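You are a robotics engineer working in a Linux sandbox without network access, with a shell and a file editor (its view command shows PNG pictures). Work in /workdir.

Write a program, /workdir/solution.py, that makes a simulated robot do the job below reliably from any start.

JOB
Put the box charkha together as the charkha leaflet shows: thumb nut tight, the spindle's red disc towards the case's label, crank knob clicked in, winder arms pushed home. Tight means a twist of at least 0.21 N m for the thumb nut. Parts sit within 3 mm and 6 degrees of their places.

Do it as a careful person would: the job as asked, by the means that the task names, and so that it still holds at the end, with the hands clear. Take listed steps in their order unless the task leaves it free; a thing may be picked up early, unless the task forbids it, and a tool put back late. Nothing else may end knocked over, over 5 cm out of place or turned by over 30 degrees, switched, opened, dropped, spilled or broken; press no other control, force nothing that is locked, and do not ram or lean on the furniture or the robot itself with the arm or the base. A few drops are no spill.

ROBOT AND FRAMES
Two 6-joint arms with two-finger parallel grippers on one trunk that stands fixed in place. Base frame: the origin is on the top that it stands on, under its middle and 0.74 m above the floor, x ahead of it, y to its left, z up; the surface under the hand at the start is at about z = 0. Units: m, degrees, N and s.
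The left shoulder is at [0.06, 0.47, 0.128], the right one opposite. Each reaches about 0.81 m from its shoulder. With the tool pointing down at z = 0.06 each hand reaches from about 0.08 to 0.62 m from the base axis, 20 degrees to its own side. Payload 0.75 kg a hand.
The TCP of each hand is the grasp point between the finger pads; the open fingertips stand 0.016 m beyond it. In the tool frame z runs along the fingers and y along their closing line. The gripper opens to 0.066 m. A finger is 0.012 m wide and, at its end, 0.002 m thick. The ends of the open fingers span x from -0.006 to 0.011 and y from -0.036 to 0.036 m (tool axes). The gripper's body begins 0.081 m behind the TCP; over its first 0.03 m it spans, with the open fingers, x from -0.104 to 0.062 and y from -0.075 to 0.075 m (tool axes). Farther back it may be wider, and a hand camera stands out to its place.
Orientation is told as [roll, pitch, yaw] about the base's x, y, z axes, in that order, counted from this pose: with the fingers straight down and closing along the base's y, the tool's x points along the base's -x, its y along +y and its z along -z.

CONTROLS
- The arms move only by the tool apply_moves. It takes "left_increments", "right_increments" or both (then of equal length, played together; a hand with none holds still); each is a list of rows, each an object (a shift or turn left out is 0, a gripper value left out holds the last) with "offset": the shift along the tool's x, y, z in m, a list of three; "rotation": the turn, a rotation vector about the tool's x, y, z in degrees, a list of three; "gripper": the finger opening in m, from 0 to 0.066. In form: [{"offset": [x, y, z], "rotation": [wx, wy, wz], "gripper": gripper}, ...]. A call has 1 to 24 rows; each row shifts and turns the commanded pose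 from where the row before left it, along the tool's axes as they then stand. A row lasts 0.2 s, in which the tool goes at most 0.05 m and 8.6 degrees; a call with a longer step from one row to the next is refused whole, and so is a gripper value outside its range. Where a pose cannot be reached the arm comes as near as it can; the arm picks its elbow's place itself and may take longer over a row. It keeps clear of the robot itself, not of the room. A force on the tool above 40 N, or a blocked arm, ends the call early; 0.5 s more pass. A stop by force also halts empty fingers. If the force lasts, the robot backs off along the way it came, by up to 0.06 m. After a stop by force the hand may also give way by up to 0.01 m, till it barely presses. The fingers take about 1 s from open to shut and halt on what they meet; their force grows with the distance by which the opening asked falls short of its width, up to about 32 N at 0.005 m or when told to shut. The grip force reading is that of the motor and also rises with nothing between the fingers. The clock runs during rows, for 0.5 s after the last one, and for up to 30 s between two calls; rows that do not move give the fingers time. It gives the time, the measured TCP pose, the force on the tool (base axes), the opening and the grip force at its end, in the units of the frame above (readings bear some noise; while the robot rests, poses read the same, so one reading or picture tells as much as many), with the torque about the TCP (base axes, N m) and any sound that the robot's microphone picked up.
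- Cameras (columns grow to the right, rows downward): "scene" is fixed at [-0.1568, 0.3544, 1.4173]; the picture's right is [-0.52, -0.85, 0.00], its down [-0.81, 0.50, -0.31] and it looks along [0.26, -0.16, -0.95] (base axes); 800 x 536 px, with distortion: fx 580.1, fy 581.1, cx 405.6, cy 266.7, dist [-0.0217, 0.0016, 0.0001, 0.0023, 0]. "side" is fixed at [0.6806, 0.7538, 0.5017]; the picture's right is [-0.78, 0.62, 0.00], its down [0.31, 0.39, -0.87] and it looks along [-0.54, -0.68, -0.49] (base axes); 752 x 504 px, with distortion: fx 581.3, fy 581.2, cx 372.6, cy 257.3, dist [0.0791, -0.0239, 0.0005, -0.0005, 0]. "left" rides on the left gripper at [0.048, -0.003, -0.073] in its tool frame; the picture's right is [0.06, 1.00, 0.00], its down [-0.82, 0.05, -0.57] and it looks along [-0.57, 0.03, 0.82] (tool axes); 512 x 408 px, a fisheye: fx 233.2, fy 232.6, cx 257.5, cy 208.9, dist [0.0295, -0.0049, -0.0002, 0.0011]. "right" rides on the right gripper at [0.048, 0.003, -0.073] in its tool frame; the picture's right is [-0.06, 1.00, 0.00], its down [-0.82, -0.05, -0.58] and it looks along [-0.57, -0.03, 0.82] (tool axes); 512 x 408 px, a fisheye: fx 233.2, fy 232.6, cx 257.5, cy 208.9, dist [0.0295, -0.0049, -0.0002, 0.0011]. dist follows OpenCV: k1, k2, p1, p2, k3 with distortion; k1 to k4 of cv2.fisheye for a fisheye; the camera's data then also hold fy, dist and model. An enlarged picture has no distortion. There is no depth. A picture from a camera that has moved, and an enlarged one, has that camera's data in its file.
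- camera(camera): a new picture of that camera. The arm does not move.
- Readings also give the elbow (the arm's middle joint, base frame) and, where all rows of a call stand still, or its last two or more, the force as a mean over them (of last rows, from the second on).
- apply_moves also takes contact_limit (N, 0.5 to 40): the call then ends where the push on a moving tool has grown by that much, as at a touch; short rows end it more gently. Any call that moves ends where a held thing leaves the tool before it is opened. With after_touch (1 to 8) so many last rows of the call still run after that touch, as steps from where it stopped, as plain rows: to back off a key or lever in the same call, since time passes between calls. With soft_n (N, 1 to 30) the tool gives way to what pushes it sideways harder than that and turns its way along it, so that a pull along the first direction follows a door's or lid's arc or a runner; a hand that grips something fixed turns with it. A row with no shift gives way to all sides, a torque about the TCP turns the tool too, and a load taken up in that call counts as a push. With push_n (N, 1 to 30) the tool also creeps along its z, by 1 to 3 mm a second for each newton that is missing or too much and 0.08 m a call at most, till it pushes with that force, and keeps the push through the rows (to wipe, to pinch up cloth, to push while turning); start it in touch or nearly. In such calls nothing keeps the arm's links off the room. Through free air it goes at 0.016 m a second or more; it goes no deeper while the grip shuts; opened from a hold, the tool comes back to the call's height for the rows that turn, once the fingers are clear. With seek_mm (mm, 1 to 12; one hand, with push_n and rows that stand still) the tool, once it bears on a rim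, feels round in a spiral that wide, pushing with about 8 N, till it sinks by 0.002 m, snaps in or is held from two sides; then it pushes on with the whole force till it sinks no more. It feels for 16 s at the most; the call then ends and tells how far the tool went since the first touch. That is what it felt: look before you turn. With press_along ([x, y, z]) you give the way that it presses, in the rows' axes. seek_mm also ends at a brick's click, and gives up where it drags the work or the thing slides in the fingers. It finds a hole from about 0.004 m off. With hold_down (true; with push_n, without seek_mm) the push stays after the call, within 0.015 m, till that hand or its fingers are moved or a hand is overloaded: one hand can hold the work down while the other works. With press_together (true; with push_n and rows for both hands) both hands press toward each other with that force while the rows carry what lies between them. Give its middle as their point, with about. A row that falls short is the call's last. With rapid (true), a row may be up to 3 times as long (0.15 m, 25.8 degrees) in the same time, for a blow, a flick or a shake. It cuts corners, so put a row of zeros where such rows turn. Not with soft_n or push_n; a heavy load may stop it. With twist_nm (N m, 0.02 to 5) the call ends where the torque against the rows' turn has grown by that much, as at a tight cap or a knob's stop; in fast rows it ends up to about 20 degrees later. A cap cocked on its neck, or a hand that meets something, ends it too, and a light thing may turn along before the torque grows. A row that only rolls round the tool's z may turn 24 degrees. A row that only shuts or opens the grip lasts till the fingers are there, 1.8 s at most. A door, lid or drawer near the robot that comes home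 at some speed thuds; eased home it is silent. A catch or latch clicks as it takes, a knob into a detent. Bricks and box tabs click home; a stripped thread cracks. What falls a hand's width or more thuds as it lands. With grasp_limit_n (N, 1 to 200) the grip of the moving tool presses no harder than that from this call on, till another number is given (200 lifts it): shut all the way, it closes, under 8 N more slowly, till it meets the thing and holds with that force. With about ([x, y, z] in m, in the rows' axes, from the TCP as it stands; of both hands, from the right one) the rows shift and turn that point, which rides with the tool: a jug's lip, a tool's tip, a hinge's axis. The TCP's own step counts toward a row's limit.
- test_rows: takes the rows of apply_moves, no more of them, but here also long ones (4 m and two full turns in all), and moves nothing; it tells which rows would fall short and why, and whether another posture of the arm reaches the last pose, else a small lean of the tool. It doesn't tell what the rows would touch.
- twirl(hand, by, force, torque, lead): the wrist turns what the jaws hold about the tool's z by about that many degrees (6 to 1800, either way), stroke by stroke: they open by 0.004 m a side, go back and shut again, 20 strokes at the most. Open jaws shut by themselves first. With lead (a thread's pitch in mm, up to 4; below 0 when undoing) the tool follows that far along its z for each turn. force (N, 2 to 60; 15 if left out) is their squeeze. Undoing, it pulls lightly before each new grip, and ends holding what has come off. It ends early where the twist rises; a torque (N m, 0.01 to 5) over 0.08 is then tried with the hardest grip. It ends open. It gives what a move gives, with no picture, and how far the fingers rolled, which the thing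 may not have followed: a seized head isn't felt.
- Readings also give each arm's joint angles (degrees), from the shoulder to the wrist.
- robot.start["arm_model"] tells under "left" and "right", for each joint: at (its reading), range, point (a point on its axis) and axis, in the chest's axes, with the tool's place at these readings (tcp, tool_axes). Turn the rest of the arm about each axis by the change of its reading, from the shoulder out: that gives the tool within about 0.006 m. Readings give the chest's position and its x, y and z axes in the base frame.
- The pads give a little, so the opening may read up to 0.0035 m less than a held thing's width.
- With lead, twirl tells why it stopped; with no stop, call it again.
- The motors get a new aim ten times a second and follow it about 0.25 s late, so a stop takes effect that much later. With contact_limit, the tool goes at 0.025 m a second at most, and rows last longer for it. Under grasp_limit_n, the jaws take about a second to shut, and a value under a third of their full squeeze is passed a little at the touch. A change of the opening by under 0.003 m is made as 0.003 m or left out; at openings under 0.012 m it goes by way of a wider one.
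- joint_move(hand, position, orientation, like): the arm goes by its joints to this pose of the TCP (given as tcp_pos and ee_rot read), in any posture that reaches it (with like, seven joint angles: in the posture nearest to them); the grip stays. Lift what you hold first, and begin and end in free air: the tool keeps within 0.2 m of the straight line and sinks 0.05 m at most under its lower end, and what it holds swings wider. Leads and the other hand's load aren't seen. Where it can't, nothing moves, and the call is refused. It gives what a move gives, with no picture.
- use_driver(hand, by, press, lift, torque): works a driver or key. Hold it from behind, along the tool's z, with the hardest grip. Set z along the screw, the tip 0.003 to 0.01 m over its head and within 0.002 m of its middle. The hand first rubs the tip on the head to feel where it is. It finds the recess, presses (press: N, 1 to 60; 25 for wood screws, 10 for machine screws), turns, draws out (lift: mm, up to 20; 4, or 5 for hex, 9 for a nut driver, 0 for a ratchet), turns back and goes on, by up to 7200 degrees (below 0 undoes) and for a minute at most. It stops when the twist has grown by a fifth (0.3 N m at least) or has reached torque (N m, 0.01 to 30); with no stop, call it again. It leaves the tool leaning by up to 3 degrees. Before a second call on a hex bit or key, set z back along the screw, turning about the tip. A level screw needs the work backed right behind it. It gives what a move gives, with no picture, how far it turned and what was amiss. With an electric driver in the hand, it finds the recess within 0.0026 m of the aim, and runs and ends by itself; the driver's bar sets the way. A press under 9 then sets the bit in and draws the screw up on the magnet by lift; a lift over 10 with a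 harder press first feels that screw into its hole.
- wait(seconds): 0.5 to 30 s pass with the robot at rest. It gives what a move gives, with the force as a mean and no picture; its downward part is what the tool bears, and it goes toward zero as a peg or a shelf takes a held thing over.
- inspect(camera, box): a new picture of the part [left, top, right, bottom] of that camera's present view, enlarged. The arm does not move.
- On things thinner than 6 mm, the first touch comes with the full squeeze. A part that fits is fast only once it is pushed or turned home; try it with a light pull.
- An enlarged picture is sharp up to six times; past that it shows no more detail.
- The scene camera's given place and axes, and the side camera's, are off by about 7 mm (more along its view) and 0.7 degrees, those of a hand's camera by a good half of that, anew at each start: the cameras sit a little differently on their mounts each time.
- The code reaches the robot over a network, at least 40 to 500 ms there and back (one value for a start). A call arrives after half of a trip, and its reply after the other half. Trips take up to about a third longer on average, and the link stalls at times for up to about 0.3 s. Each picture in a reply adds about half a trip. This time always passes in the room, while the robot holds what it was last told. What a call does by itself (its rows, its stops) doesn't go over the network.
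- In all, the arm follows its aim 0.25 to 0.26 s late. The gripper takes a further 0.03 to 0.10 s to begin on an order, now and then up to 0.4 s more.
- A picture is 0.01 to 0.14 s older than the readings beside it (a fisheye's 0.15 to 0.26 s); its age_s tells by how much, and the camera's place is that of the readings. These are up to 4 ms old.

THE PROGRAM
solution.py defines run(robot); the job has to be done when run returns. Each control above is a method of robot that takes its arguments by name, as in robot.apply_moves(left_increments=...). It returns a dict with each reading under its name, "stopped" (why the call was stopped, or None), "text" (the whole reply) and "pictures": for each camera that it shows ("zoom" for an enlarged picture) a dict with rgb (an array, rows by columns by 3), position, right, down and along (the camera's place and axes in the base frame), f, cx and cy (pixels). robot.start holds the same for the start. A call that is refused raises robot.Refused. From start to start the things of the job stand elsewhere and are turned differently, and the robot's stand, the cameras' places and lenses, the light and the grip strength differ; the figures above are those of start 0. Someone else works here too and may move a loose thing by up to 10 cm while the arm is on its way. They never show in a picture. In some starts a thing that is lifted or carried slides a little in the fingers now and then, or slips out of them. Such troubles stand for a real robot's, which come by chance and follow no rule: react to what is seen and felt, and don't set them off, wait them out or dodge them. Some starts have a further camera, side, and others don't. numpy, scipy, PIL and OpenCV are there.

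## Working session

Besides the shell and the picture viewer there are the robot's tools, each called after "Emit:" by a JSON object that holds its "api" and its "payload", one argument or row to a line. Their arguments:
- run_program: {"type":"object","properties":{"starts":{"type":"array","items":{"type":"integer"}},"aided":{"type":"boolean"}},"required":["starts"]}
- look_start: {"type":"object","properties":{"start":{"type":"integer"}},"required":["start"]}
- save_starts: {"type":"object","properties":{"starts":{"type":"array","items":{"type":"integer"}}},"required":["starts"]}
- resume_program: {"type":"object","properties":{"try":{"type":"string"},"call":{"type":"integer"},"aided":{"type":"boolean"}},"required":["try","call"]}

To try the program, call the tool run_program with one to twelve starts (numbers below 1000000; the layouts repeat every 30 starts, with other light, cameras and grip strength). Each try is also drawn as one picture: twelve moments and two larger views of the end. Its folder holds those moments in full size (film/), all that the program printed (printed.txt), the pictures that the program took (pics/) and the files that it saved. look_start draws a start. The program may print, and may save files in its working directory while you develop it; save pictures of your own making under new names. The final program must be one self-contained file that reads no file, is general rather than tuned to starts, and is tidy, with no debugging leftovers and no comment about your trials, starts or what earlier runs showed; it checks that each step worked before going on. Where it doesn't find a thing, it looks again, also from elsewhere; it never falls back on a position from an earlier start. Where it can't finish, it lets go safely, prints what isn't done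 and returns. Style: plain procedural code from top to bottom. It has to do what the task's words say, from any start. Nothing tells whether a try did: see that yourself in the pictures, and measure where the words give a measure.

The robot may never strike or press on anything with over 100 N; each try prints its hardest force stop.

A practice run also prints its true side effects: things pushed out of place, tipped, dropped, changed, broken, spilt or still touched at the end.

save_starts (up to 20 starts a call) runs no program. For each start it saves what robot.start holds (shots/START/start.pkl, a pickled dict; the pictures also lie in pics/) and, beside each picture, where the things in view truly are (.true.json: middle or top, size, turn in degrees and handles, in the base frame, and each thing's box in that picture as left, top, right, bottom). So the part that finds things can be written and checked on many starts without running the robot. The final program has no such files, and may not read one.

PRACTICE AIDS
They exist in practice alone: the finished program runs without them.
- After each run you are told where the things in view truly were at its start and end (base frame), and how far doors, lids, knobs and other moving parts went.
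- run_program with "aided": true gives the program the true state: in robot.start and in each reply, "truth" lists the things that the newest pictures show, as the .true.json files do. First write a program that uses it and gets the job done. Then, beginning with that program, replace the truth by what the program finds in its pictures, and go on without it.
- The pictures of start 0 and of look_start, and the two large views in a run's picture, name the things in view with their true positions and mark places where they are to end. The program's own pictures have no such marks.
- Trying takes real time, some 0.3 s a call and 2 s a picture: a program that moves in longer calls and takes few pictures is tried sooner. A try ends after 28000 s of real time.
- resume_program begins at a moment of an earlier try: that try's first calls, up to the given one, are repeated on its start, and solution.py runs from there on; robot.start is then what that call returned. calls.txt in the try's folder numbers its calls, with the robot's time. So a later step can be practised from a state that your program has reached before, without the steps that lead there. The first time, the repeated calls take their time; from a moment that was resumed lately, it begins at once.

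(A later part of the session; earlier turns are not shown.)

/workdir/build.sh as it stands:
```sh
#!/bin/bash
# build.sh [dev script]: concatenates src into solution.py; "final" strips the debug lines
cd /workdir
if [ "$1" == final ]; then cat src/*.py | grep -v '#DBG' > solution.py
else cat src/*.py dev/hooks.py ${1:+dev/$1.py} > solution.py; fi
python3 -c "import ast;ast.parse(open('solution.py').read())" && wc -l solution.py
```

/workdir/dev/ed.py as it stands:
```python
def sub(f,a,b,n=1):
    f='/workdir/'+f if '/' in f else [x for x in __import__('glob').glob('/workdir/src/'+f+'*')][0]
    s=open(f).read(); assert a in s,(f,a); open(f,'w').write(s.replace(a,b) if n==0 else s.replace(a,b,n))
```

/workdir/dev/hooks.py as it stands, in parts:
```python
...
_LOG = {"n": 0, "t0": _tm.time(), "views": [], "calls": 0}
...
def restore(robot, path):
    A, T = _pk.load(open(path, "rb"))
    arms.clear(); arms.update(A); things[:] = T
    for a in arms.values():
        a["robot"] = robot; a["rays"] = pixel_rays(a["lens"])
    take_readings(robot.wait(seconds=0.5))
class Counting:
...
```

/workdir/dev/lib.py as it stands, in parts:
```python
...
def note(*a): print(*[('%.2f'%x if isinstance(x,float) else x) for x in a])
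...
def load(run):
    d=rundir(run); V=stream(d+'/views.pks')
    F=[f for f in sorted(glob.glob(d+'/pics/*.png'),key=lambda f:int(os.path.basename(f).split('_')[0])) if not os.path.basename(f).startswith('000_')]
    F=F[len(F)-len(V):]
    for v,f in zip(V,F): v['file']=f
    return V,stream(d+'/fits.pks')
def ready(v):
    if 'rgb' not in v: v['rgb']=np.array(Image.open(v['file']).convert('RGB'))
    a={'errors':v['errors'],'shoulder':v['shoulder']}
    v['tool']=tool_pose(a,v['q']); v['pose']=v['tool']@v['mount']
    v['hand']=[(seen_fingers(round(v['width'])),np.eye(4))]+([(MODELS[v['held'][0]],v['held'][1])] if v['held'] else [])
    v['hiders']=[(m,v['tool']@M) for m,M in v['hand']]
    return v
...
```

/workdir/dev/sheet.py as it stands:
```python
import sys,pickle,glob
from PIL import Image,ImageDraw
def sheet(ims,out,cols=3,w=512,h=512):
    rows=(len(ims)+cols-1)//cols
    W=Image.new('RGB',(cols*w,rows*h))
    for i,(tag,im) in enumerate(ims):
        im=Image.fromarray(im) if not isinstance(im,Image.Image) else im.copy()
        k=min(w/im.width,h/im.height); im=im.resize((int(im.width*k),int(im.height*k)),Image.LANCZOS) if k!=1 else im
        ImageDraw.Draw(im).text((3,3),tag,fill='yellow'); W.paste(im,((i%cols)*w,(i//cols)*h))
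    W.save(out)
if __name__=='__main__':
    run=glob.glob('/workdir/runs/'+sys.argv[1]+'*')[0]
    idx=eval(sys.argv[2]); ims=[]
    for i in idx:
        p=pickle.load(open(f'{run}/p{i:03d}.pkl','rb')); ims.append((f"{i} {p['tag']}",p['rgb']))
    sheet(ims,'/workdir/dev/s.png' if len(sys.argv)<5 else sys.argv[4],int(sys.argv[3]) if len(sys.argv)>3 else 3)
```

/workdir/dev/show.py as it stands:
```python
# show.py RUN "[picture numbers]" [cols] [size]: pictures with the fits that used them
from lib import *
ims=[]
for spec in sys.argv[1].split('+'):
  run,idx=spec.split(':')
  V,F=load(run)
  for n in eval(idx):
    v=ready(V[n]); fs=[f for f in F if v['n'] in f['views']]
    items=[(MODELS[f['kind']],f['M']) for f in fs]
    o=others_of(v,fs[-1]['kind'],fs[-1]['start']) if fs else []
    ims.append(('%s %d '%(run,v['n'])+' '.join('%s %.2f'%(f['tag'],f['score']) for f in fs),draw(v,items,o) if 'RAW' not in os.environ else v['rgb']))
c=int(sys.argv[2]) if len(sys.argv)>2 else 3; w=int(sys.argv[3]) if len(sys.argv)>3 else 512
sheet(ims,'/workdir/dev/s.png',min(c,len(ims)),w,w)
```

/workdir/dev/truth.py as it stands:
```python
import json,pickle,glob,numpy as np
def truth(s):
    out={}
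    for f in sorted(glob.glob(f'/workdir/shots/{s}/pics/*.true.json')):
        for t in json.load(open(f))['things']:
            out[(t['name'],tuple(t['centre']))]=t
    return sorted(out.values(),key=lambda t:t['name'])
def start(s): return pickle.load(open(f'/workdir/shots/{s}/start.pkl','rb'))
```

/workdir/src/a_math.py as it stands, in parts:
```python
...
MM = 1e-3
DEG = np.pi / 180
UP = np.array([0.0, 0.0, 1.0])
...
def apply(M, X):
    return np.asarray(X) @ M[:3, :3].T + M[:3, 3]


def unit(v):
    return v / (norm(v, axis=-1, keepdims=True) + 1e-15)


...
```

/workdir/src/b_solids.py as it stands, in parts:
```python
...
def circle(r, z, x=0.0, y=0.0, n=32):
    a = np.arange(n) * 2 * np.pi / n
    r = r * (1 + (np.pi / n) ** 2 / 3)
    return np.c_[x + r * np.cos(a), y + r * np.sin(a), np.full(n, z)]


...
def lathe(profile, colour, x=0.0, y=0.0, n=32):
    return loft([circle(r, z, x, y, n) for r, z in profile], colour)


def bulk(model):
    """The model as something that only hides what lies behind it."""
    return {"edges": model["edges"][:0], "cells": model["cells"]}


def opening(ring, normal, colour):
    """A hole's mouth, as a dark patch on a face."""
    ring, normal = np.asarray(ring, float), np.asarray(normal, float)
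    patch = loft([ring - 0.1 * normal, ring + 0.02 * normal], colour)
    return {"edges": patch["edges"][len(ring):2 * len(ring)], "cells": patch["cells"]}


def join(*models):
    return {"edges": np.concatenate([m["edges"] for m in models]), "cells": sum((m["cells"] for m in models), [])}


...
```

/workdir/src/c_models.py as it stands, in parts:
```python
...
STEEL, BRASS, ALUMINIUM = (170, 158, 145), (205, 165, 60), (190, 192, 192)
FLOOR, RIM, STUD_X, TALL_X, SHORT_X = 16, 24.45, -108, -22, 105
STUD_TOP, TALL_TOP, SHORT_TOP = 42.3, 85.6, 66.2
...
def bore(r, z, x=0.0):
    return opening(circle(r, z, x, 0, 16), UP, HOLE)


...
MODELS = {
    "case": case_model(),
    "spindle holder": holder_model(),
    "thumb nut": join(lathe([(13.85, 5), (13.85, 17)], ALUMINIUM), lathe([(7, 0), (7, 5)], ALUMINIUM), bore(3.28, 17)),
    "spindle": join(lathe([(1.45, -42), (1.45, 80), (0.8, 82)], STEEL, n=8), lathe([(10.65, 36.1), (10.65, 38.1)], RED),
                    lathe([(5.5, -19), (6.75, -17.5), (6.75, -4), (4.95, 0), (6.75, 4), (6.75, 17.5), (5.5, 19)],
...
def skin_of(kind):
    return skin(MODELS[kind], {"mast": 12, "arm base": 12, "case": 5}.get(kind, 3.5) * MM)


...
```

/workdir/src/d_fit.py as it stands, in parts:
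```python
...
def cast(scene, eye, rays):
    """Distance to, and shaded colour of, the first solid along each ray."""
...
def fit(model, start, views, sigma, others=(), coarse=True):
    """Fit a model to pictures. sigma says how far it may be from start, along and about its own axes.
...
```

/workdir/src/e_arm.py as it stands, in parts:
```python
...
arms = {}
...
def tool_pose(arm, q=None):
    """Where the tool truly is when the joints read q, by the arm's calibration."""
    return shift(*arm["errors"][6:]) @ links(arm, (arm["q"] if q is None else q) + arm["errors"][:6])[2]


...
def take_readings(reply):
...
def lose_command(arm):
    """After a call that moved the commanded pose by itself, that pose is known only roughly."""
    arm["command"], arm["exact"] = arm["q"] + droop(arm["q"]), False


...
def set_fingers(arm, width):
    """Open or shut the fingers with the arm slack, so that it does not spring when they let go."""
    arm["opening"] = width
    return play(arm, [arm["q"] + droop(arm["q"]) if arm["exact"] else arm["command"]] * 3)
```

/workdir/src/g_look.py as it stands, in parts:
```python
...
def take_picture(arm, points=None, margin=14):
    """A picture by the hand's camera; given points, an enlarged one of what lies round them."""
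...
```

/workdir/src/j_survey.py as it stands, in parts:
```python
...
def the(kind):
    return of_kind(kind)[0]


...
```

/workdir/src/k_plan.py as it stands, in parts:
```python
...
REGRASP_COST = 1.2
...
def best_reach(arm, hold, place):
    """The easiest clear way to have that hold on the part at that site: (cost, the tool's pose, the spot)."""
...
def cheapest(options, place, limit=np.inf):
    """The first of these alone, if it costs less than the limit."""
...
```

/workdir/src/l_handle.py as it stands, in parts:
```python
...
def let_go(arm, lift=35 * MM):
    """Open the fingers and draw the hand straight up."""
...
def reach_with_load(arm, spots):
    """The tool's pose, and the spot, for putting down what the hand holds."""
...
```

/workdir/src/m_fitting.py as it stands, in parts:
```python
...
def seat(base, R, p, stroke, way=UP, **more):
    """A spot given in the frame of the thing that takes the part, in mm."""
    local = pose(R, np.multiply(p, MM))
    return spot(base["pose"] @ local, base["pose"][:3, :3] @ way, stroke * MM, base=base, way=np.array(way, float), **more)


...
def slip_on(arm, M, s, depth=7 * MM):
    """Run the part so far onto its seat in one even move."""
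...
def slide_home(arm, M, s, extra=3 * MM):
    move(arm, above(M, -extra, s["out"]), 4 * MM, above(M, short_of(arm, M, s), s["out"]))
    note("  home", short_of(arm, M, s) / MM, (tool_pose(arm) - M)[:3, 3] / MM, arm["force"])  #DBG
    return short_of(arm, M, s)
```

View /workdir/dev/s.png

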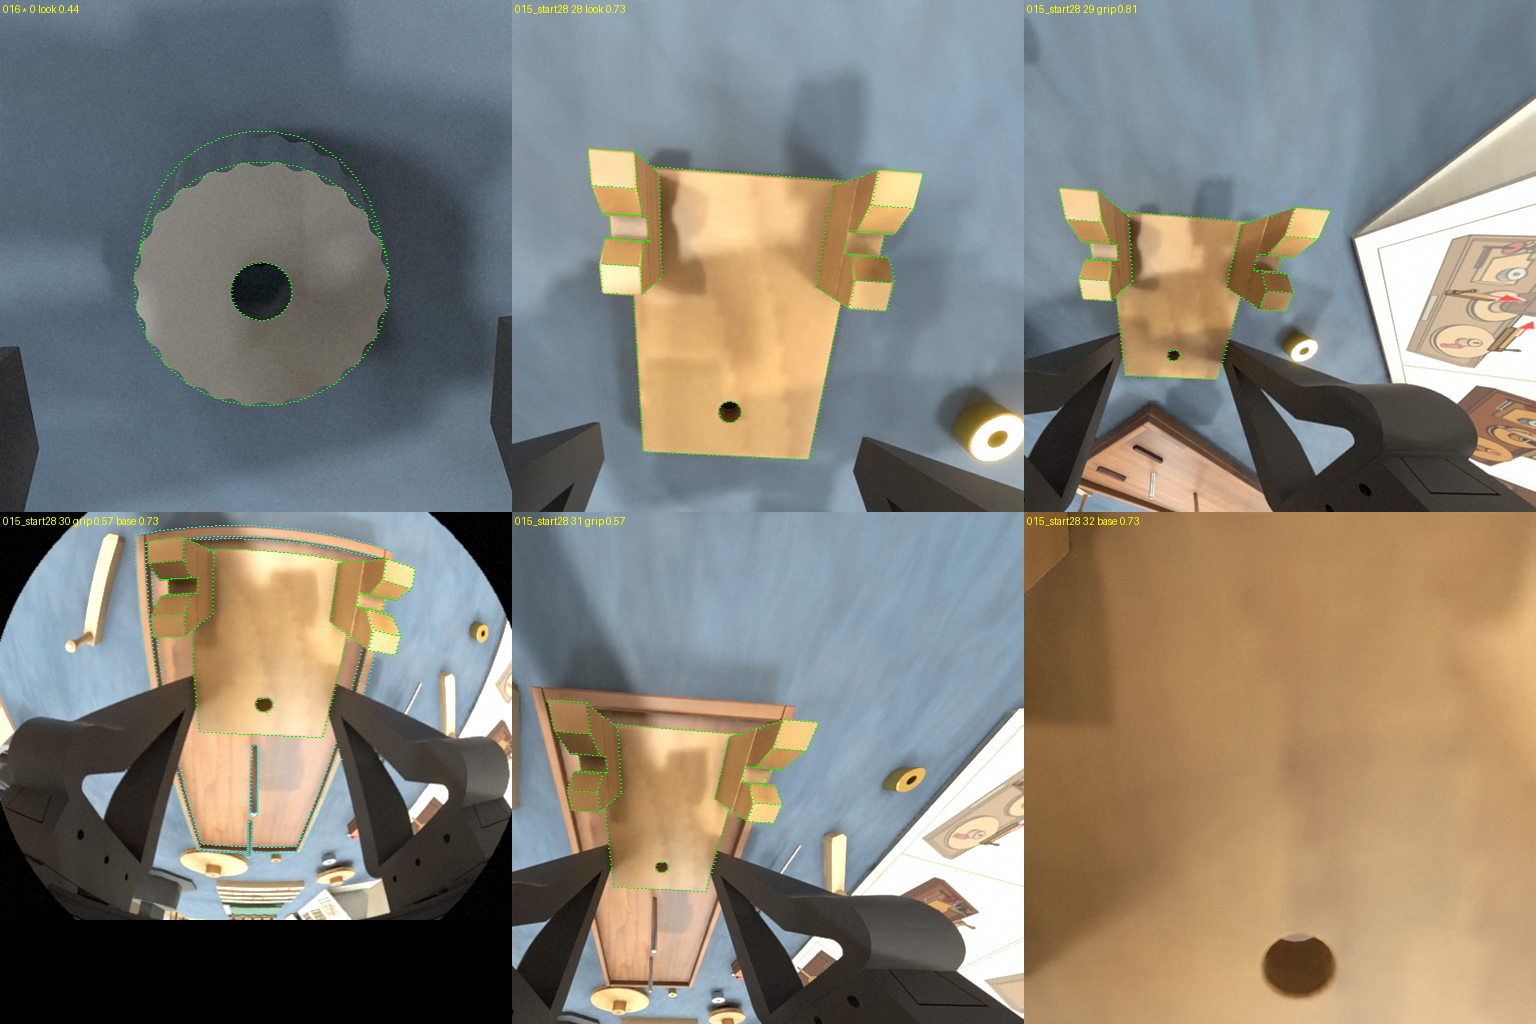

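```bash
cd /workdir/dev; python3 - <<'EOF'
from ed import sub
sub('c_','''    "thumb nut": join(lathe([(13.85, 5), (13.85, 17)], ALUMINIUM), lathe([(7, 0), (7, 5)], ALUMINIUM), bore(3.28, 17)),''',
'''    "thumb nut": join(opening(circle(13.85, 17), UP, ALUMINIUM), bore(3.28, 17.05),
                      bulk(lathe([(13.85, 5), (13.85, 16.9)], MIRROR)), bulk(lathe([(7, 0), (7, 5)], MIRROR))),''')
sub('c_','''STEEL, BRASS, ALUMINIUM = (170, 158, 145), (205, 165, 60), (190, 192, 192)''','''STEEL, BRASS, ALUMINIUM, MIRROR = (170, 158, 145), (205, 165, 60), (190, 188, 182), (150, 160, 170)''')
sub('g_','margin, 45, 150)','margin, 72, 150)')
sub('k_','''                first = cheapest(usable * bool(second[1]), between, best[0] - second[0] - REGRASP_COST)
                if first[1]:
                    best = (first[0] + second[0] + REGRASP_COST, *first[1:], best_reach(*first[1:], between)[2])
''','''                first = second[1] and cheapest(usable, between, best[0] - second[0] - REGRASP_COST)
                if first and first[1]:
                    best = (first[0] + second[0] + REGRASP_COST, *first[1:], best_reach(*first[1:], between)[2])
''')
sub('m_','''    views = [wide, take_picture(arm, mouth + 25 * MM * np.vstack([np.eye(3), -np.eye(3)]))]
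''','''    views, eye = [wide], wide["pose"][:3, 3]
    if cast(wide["hiders"], eye, unit(mouth - (0, 0, 0.01) - eye)[None])[0][0] == 9:
        views.append(take_picture(arm, mouth + 25 * MM * np.vstack([np.eye(3), -np.eye(3)])))
''')
EOF
cat > t.py <<'EOF'
from lib import *
V,F=load('016*'); f=F[0]; v=ready(V[0])
print(fit(MODELS['thumb nut'],f['start'],[v],f['spread'])[1])
EOF
python3 t.py; cd ..; ./build.sh x_a
```

```text
0.5358538039729048
1722 solution.py
```

Emit:
{"api": "resume_program", "payload": {
  "try": "015_start28",
  "call": 90
}}

```text
start 28: the program ran to its end; ended at 316 s after 50 calls; force stops 0; side effects: none; picture: runs/017_start28/film.png
truly, at the start (base frame, m): brass bush middle [0.503, 0.185, 0.006], turned 113.0 degrees; brass bush middle [0.351, -0.228, 0.006], turned -39.0 degrees; large wheel middle [0.235, -0.269, 0.016], turned -67.0 degrees; small wheel middle [0.495, -0.327, 0.02], turned -177.0 degrees; spindle holder middle [0.46, 0.27, 0.023], turned -136.0 degrees; spindle middle [0.427, 0.068, 0.021], turned 173.0 degrees; winder hub middle [0.346, 0.346, 0.021], turned -98.0 degrees; winder arm middle [0.197, 0.329, 0.02], turned 77.0 degrees; winder arm middle [0.437, 0.395, 0.02], turned -17.0 degrees; winder arm middle [0.501, 0.099, 0.02], turned -56.0 degrees; winder arm middle [0.178, 0.187, 0.02], turned -113.0 degrees; crank knob middle [0.477, -0.141, 0.009], turned -111.0 degrees; thumb nut middle [0.453, -0.237, 0.009], turned 80.0 degrees; charkha case middle [0.3, 0.03, 0.043], turned -90.0 degrees; knob block middle [0.476, -0.097, 0.01], turned -103.0 degrees; spindle rest middle [0.425, 0.048, 0.013], turned -97.0 degrees
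truly, at the end (base frame, m): brass bush middle [0.503, 0.185, 0.006], turned 113.0 degrees; brass bush middle [0.351, -0.228, 0.006], turned -39.0 degrees; large wheel middle [0.235, -0.269, 0.016], turned -67.0 degrees; small wheel middle [0.495, -0.327, 0.02], turned -177.0 degrees; spindle holder middle [0.294, 0.165, 0.04], turned -89.0 degrees; spindle middle [0.427, 0.068, 0.021], turned 173.0 degrees; winder hub middle [0.346, 0.346, 0.021], turned -98.0 degrees; winder arm middle [0.197, 0.329, 0.02], turned 77.0 degrees; winder arm middle [0.437, 0.395, 0.02], turned -17.0 degrees; winder arm middle [0.501, 0.099, 0.02], turned -56.0 degrees; winder arm middle [0.178, 0.187, 0.02], turned -113.0 degrees; crank knob middle [0.477, -0.141, 0.009], turned -111.0 degrees; thumb nut middle [0.295, 0.144, 0.041], turned 139.0 degrees; charkha case middle [0.297, 0.036, 0.043], turned -89.0 degrees; spindle rest middle [0.425, 0.048, 0.013], turned -97.0 degrees; dobby lag middle [0.335, -0.478, 0.009], turned 0.0 degrees
```

```bash
cd /workdir; d=$(ls -d runs/017*); grep -v settle $d/log.txt | cut -c1-420; grep -A14 "twirl" $d/replies.txt | head -24 | cut -c1-400
```

```text
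[p0 5s c91] plan thumb nut 1.47 right [ 0.29 -0.01  0.02] width 27.70 depth 0.00 least 3.00 tilt 0.00
[p1 19s c95]   look thumb nut 0.75 [-0.48  0.58 -0.5 ] [ 0.01 -0.02 -0.25]
[p1 25s c97]   at grasp [ 0.12 -0.69  0.85] [ 0.14 -0.25 -0.08]
[p2 36s c101]   grip thumb nut 0.41 [ 0.25  0.19 -0.44] [-0.01 -0.25  0.13] w 26.50
[p3 45s c104]   grip thumb nut 0.48 [ 0.38  0.07 -0.53] [ 0.05  0.4  -0.22] w 26.50
[p3 53s c106]   set down [1.9  0.45 0.64]
[p4 60s c110]   look thumb nut 0.51 [-0.   -0.21  0.44] [-0.01  0.    0.24]
[p4 63s c110] plan thumb nut 0.16 left goal width 27.70 depth 0.15 least 3.00 tilt 0.01
[p5 80s c114]   look thumb nut 0.67 [ 0.86 -0.5  -0.38] [ 0.01 -0.01  0.21]
[p5 85s c116]   at grasp [-0.68  0.86 -0.2 ] [-0.22  0.06 -0.11]
[p6 97s c120]   grip thumb nut 0.51 [-0.81  0.44  0.48] [ 0.07  0.49 -0.18] w 26.50
[p6 97s c120] MARK fetched cpu 6
[p8 113s c124]   grip thumb nut 0.51 [-0.07 -0.05  0.07] [ 0.1  -0.03 -0.17] w 26.50
[p9 115s c125]   base case 0.65 [ 0.39 -0.16  0.84] [0.03 0.05 0.04]
[p9 115s c125]   change [ 0.36 -0.11  0.92] [-0.1   0.08  0.13]
[p11 126s c130]   grip thumb nut 0.50 [-0.02  0.01  0.05] [ 0.    0.03 -0.02] w 26.50
[p11 126s c130]   base case 0.85 [-0.08  0.08 -0.98] [0.03 0.03 0.03]
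[p11 126s c130]   change [-0.11  0.08 -0.93] [-0.02  0.01 -0.02]
[p11 126s c130] MARK lined cpu 7
[p11 133s c131]   slip on 0.01 [-0.01  0.26  7.61] [-0.6  0.1  0.2]
[p11 133s c131] MARK on cpu 7
[p11 171s c132] twirl time_s: 252.2
left_tcp_pos: [0.3009, 0.1434, 0.0536]
left_ee_rot: [1.0, 1.6, -33.2]
left_contact_force: [1.4, -1.5, -0.2]
left_mean force: [0.76, -1.75, -0.61]
left_ft_torque: [0.04, -0.02, 0.04]
left_grip_width: 0.0415
left_gripper_force: 0.1
left_joint angles: [53.8, 17.8, 0.0, 100.5, -0.4, 63.6,  [-0.88  1.18  2.26] 41.50 [-53.76  17.72 100.61   0.42  63.52 -20.73]
[p12 216s c135] twirl time_s: 283.2
left_tcp_pos: [0.3001, 0.1453, 0.0476]
left_ee_rot: [0.8, 0.9, -31.8]
left_contact_force: [0.3, -1.9, -1.1]
left_mean force: [1.08, -2.17, -0.65]
left_ft_torque: [0.02, 0.0, 0.0]
left_grip_width: 0.0415
left_gripper_force: 0.1
left_joint angles: [53.7, 17.6, 0.0, 102.1, -0.5, 61.5, 22. [-1.67  3.08 -3.67] 41.50 [-53.7   17.52 102.21   0.46  61.4  -22.12]
[p13 267s c138] twirl time_s: 314.0
left_tcp_pos: [0.2972, 0.1475, 0.0464]
left_ee_rot: [1.1, 0.6, -30.3]
left_contact_force: [-1.2, 1.3, 0.6]
left_mean force: [-0.55, 0.8, 0.41]
left_ft_torque: [0.02, -0.01, 0.0]
left_grip_width: 0.0415
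left_gripper_force: 0.1
left_joint angles: [54.0, 17.0, 0.0, 103.3, -0.9, 60.7, 24.1 [-4.6   5.26 -4.86] 41.50 [-54.03  16.99 103.31   0.88  60.69 -24.16]
## 132 twirl {'hand': 'left', 'by': 360, 'force': 15, 'torque': 0.3, 'lead': 1.0}
time_s: 252.2
left_tcp_pos: [0.3009, 0.1434, 0.0536]
left_ee_rot: [1.0, 1.6, -33.2]
left_contact_force: [1.4, -1.5, -0.2]
left_mean force: [0.76, -1.75, -0.61]
left_ft_torque: [0.04, -0.02, 0.04]
left_grip_width: 0.0415
left_gripper_force: 0.1
left_joint angles: [53.8, 17.8, 0.0, 100.5, -0.4, 63.6, 20.7]
left_elbow: [0.148, 0.35, 0.3951]
right_tcp_pos: [0.2981, -0.4519, 0.2717]
right_ee_rot: [-0.9, 0.4, 16.4]
right_contact_force: [0.1, 0.2, -0.5]
right_mean force: [0.26, -0.05, -0.08]
--
## 135 twirl {'hand': 'left', 'by': 360, 'force': 15, 'torque': 0.3, 'lead': 1.0}
time_s: 283.2
left_tcp_pos: [0.3001, 0.1453, 0.0476]
left_ee_rot: [0.8, 0.9, -31.8]
left_contact_force: [0.3, -1.9, -1.1]
left_mean force: [1.08, -2.17, -0.65]
left_ft_torque: [0.02, 0.0, 0.0]
left_grip_width: 0.0415
```

```bash
cd /workdir; d=$(ls -d runs/017*); awk '/^## .* twirl/{p=1} /^## .* wait/{p=0} p' $d/replies.txt | grep -vE "^(right_|left_(elbow|joint|mean|ee|tcp|gripper)|chest)" | cut -c1-600; cd dev; RAW=1 python3 show.py "017*:[8,9,10,11,12,13]" 3 420
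```

```text
## 132 twirl {'hand': 'left', 'by': 360, 'force': 15, 'torque': 0.3, 'lead': 1.0}
time_s: 252.2
left_contact_force: [1.4, -1.5, -0.2]
left_ft_torque: [0.04, -0.02, 0.04]
left_grip_width: 0.0415
fingers rolled: 360.0
strokes: 4
## 135 twirl {'hand': 'left', 'by': 360, 'force': 15, 'torque': 0.3, 'lead': 1.0}
time_s: 283.2
left_contact_force: [0.3, -1.9, -1.1]
left_ft_torque: [0.02, 0.0, 0.0]
left_grip_width: 0.0415
fingers rolled: 360.0
strokes: 4
## 138 twirl {'hand': 'left', 'by': 360, 'force': 15, 'torque': 0.3, 'lead': 1.0}
time_s: 314.0
left_contact_force: [-1.2, 1.3, 0.6]
left_ft_torque: [0.02, -0.01, 0.0]
left_grip_width: 0.0415
fingers rolled: 360.0
strokes: 4
```

View /workdir/dev/s.png

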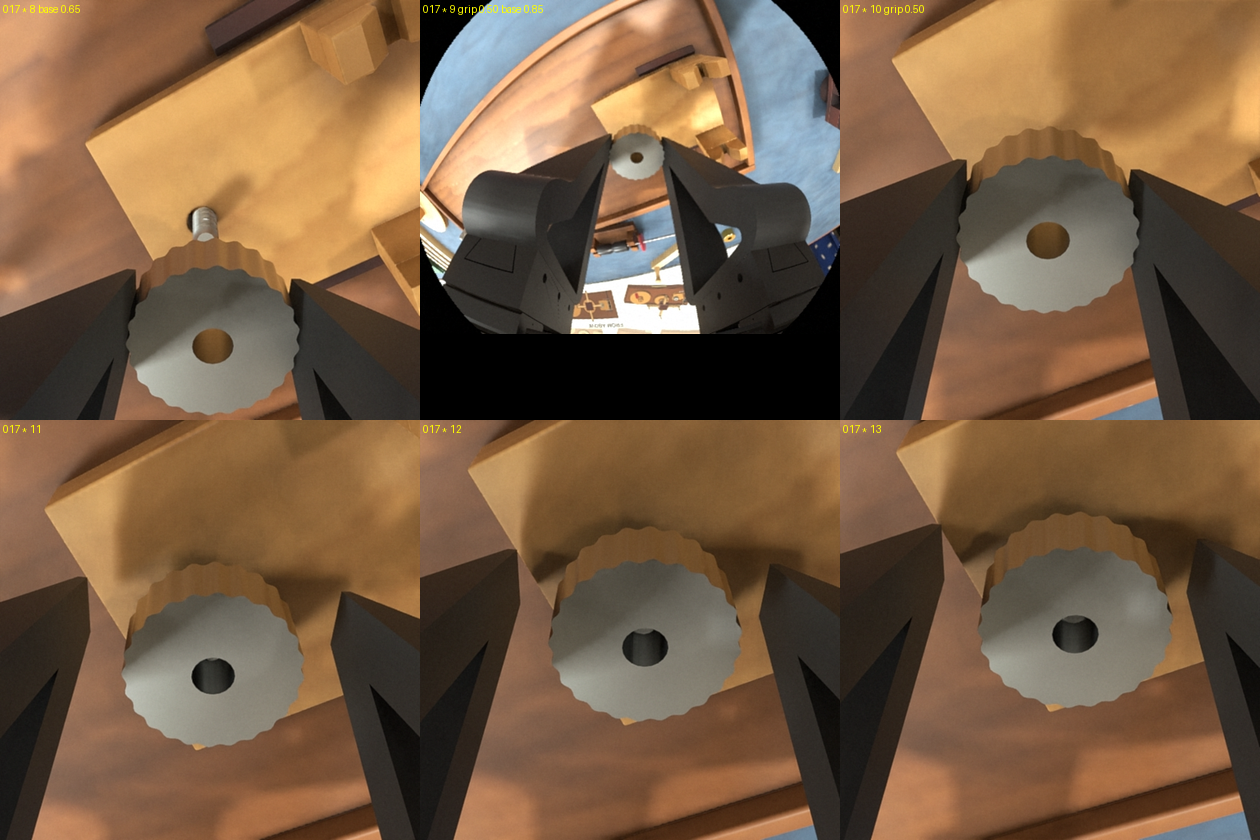

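```bash
cd /workdir/dev; tail -2 ../runs/017_start28/calls.txt; ls ../runs/017_start28/ | tr '\n' ' '; python3 - <<'EOF'
from ed import sub
sub('e_','''def rest(arm''','''def roll(arm, angle, pace=22 * DEG, **options):
    """Turn the wrist alone. Returns why it was stopped, or None."""
    count = int(abs(angle) / pace) + 1
    rows = [{"rotation": [0, 0, float(angle / count / DEG)]}] * count
    reply = take_readings(arm["robot"].apply_moves(**{arm["name"] + "_increments": rows}, **options))
    arm["command"] = arm["command"] + angle * np.eye(6)[5]
    if reply["stopped"]:
        lose_command(arm)
    return reply["stopped"]


def rest(arm''')
sub('e_','''        arm["force"] = np.array(reply[name + "_contact_force"])
''','''        arm["force"], arm["torque"] = np.array(reply[name + "_contact_force"]), np.array(reply[name + "_ft_torque"])
''')
EOF
cat > x_a.py <<'EOF'
def run(robot):
    robot = Counting(robot); _LOG["calls"] = 130
    restore(robot, "/workdir/runs/017_start28/ck_130.pkl")
    case = the("case"); arm = arms["left"]
    seats = [seat(case, np.eye(3), (STUD_X, 0, FLOOR + 11.7), STUD_TOP - FLOOR - 11.7)]
    M, s = reach_with_load(arm, seats)
    def tell(t): note(t, (tool_pose(arm) - M)[:3, 3] / MM, "q6 %.1f cmd %.1f" % (arm["q"][5] / DEG, arm["command"][5] / DEG), arm["force"], arm["torque"] * 10, arm["width"])
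    slip_on(arm, M, s)
    slide_home(arm, M, s, 0)
    for k in range(11):
        stopped = roll(arm, 160 * DEG - arm["command"][5], 14 * DEG, twist_nm=0.12)
        tell("stroke %s" % stopped)
        if stopped: break
        set_fingers(arm, 36)
        roll(arm, -320 * DEG)
        tell(" back")
        set_fingers(arm, 0)
    for k in range(12):
        roll(arm, 2 * DEG)
        tell(" tighten")
        if abs(arm["torque"][2]) > 0.42: break
    rest(arm); tell("rest")
    rest(arm); v = take_picture(arm, apply(s["pose"], skin_of("thumb nut")), 40)
    let_go(arm)
EOF
cd ..; ./build.sh x_a
```

```text
139 315.3 s wait
140 315.6 s inspect
calls.txt ck_120.pkl ck_130.pkl ck_131.pkl film film.png fits.pks log.txt pics printed.txt replies.txt solution.py views.pks 1737 solution.py
```

Emit:
{"api": "resume_program", "payload": {
  "try": "017_start28",
  "call": 130
}}

```text
start 28: the program ran to its end; ended at 342 s after 50 calls; force stops 0; side effects: none; picture: runs/018_start28/film.png
truly, at the start (base frame, m): brass bush middle [0.503, 0.185, 0.006], turned 113.0 degrees; brass bush middle [0.351, -0.228, 0.006], turned -39.0 degrees; large wheel middle [0.235, -0.269, 0.016], turned -67.0 degrees; small wheel middle [0.495, -0.327, 0.02], turned -177.0 degrees; spindle holder middle [0.46, 0.27, 0.023], turned -136.0 degrees; spindle middle [0.427, 0.068, 0.021], turned 173.0 degrees; winder hub middle [0.346, 0.346, 0.021], turned -98.0 degrees; winder arm middle [0.197, 0.329, 0.02], turned 77.0 degrees; winder arm middle [0.437, 0.395, 0.02], turned -17.0 degrees; winder arm middle [0.501, 0.099, 0.02], turned -56.0 degrees; winder arm middle [0.178, 0.187, 0.02], turned -113.0 degrees; crank knob middle [0.477, -0.141,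 0.009], turned -111.0 degrees; thumb nut middle [0.453, -0.237, 0.009], turned 80.0 degrees; charkha case middle [0.3, 0.03, 0.043], turned -90.0 degrees; knob block middle [0.476, -0.097, 0.01], turned -103.0 degrees; spindle rest middle [0.425, 0.048, 0.013], turned -97.0 degrees
truly, at the end (base frame, m): brass bush middle [0.503, 0.185, 0.006], turned 113.0 degrees; brass bush middle [0.351, -0.228, 0.006], turned -39.0 degrees; large wheel middle [0.235, -0.269, 0.016], turned -67.0 degrees; small wheel middle [0.495, -0.327, 0.02], turned -177.0 degrees; spindle holder middle [0.296, 0.163, 0.04], turned -89.0 degrees; spindle middle [0.427, 0.068, 0.021], turned 173.0 degrees; winder hub middle [0.346, 0.346, 0.021], turned -98.0 degrees; winder arm middle [0.197, 0.329, 0.02], turned 77.0 degrees; winder arm middle [0.437, 0.395, 0.02], turned -17.0 degrees; winder arm middle [0.501, 0.099, 0.02], turned -56.0 degrees; winder arm middle [0.178, 0.187, 0.02], turned -113.0 degrees; crank knob middle [0.477, -0.141, 0.009], turned -111.0 degrees; thumb nut middle [0.296, 0.141, 0.037], turned 120.0 degrees; charkha case middle [0.298, 0.033, 0.043], turned -89.0 degrees; spindle rest middle [0.425, 0.048, 0.013], turned -97.0 degrees; dobby lag middle [0.335, -0.478, 0.009], turned 0.0 degrees
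```

```bash
cd /workdir; d=$(ls -d runs/018*); grep -v settle $d/log.txt | cut -c1-220; grep -vE "^(right_|left_|chest|time_s|##)" $d/replies.txt | sort | uniq -c | cut -c1-300
```

```text
[p0 134s c132]   slip on 0.71 [0.18 0.66 8.31] [ 0.4 -0.3  0.9]
[p0 139s c133]   home 6.21 [-0.11  0.36  6.21] [-2.4  3.4 14. ]
[p0 147s c134] stroke None [-0.6   0.77  5.21] q6 159.2 cmd 160.0 [-3.1  5.7 12.2] [-0.3  0.5  0.8] 26.20
[p0 153s c136]  back [-0.9   0.77  5.41] q6 -159.8 cmd -160.8 [ 0.6 -0.7 -0.6] [ 0.  -0.2 -0.8] 36.40
[p0 168s c138] stroke None [-1.19  1.48  4.7 ] q6 159.0 cmd 160.0 [0.  0.7 0.2] [-1.7  1.4  0.7] 26.90
[p0 173s c140]  back [-0.99  1.98  4.79] q6 -160.7 cmd -161.0 [ 1.   0.9 -0.1] [-0.3 -0.4  0. ] 36.00
[p0 190s c142] stroke None [-2.38  2.89  4.17] q6 159.4 cmd 160.0 [-0.5  1.1 -0.7] [-1.3 -0.2  0.8] 26.90
[p0 197s c144]  back [-2.88  2.89  4.26] q6 -159.8 cmd -160.6 [ 0.2 -0.8  0.2] [-0.2  0.  -0.2] 36.00
[p0 217s c146] stroke None [-3.27  3.4   3.76] q6 159.5 cmd 160.0 [-0.6  0.5 -0.4] [-1.2 -0.4  0.8] 26.50
[p0 223s c148]  back [-3.47  3.3   3.76] q6 -159.8 cmd -160.5 [ 0.7 -0.7 -0.5] [-0.3  0.1 -0.3] 36.40
[p0 237s c150] stroke None [-3.87  3.7   2.86] q6 159.0 cmd 160.0 [ 1.3 -0.3  0.1] [-1.5  0.8  0.7] 27.20
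[p0 242s c152]  back [-3.57  3.6   2.97] q6 -160.6 cmd -161.0 [ 0.1  0.  -0.2] [ 0.2  0.2 -0.4] 36.00
[p0 262s c154] stroke None [-3.57  3.5   2.38] q6 159.3 cmd 160.0 [ 0.5 -0.6 -0.8] [-1.2  0.2  0.8] 26.90
[p0 269s c156]  back [-3.47  3.59  2.59] q6 -160.3 cmd -160.7 [ 0.1  0.2 -1.2] [ 0.1  0.5 -0.4] 35.70
[p0 285s c158] stroke None [-3.46  3.6   1.9 ] q6 159.4 cmd 160.0 [ 1.2 -1.4 -0.7] [-1.3  0.8  0.6] 26.50
[p0 293s c160]  back [-3.36  4.4   2.09] q6 -160.1 cmd -160.6 [ 0.3  0.1 -0.2] [ 0.4  0.2 -0.3] 36.40
[p0 303s c162] stroke stopped in row 7 (left hand): the torque grew by the amount asked; the commanded pose is now the measured one [-2.35  4.5   2.3 ] q6 -83.7 cmd -83.7 [ 0.5 -0.6 -0.6] [ 0.2 -0.6 -1.4] 26.90
[p0 305s c163]  tighten [-2.35  4.49  2.3 ] q6 -82.9 cmd -81.7 [-0.2  0.3 -0.3] [-0.5 -0.4  0.7] 26.90
[p0 307s c164]  tighten [-2.35  4.4   2.3 ] q6 -81.0 cmd -79.7 [ 0.   0.5 -0.3] [-0.1 -0.3  1.1] 26.50
[p0 309s c165]  tighten [-2.25  4.39  2.41] q6 -78.9 cmd -77.7 [ 0.  -0.1 -0.3] [-0.2 -0.2  1.8] 26.50
[p0 312s c166]  tighten [-2.35  4.3   2.4 ] q6 -76.7 cmd -75.7 [-0.4 -0.4  0.4] [-0.8 -0.9  1.7] 26.50
[p0 315s c167]  tighten [-2.45  4.2   2.3 ] q6 -75.1 cmd -73.7 [-0.1  0.1  1.1] [ 0.8 -0.3  1.7] 26.50
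[p0 317s c168]  tighten [-2.44  4.2   2.4 ] q6 -73.1 cmd -71.7 [ 0.8 -2.   0.2] [-0.7 -0.5  1.9] 26.50
[p0 319s c169]  tighten [-2.55  4.1   2.41] q6 -71.2 cmd -69.7 [0.1 0.  0.2] [-0.2 -1.   2.2] 26.50
[p0 320s c170]  tighten [-2.65  4.1   2.41] q6 -69.2 cmd -67.7 [ 0.5 -0.6  0.6] [ 0.4 -0.7  2.7] 26.20
[p0 322s c171]  tighten [-2.74  4.01  2.4 ] q6 -67.2 cmd -65.7 [-0.4 -0.1  0.4] [ 0.1 -0.5  2.5] 26.50
[p0 324s c172]  tighten [-2.75  4.    2.41] q6 -65.8 cmd -63.7 [-1.8  0.   0.6] [-1.   0.6  3.1] 26.50
[p0 325s c173]  tighten [-3.35  4.01  2.1 ] q6 -63.5 cmd -61.7 [-0.4 -0.4  0.7] [ 0.1 -0.4  2.8] 26.50
[p0 327s c174]  tighten [-3.45  4.01  2.01] q6 -61.6 cmd -59.7 [-1.2 -1.3  5.1] [1.2 1.3 3.8] 26.50
[p0 329s c175] rest [-3.45  4.01  2.01] q6 -61.3 cmd -59.7 [-0.4 -1.6  4.2] [1.  1.9 2.2] 26.50
     14 left joints allow a turn about the tool's z of: [10.0, -330.0]
      2 left joints allow a turn about the tool's z of: [190.0, -150.0]
      4 left joints allow a turn about the tool's z of: [230.0, -110.0]
      4 left joints allow a turn about the tool's z of: [240.0, -100.0]
      1 left joints allow a turn about the tool's z of: [240.0, -110.0]
      1 left joints allow a turn about the tool's z of: [250.0, -100.0]
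      4 left joints allow a turn about the tool's z of: [250.0, -90.0]
      1 left joints allow a turn about the tool's z of: [260.0, -90.0]
     14 left joints allow a turn about the tool's z of: [330.0, -10.0]
      1 stopped in row 7 (left hand): the torque grew by the amount asked; the commanded pose is now the measured one
```

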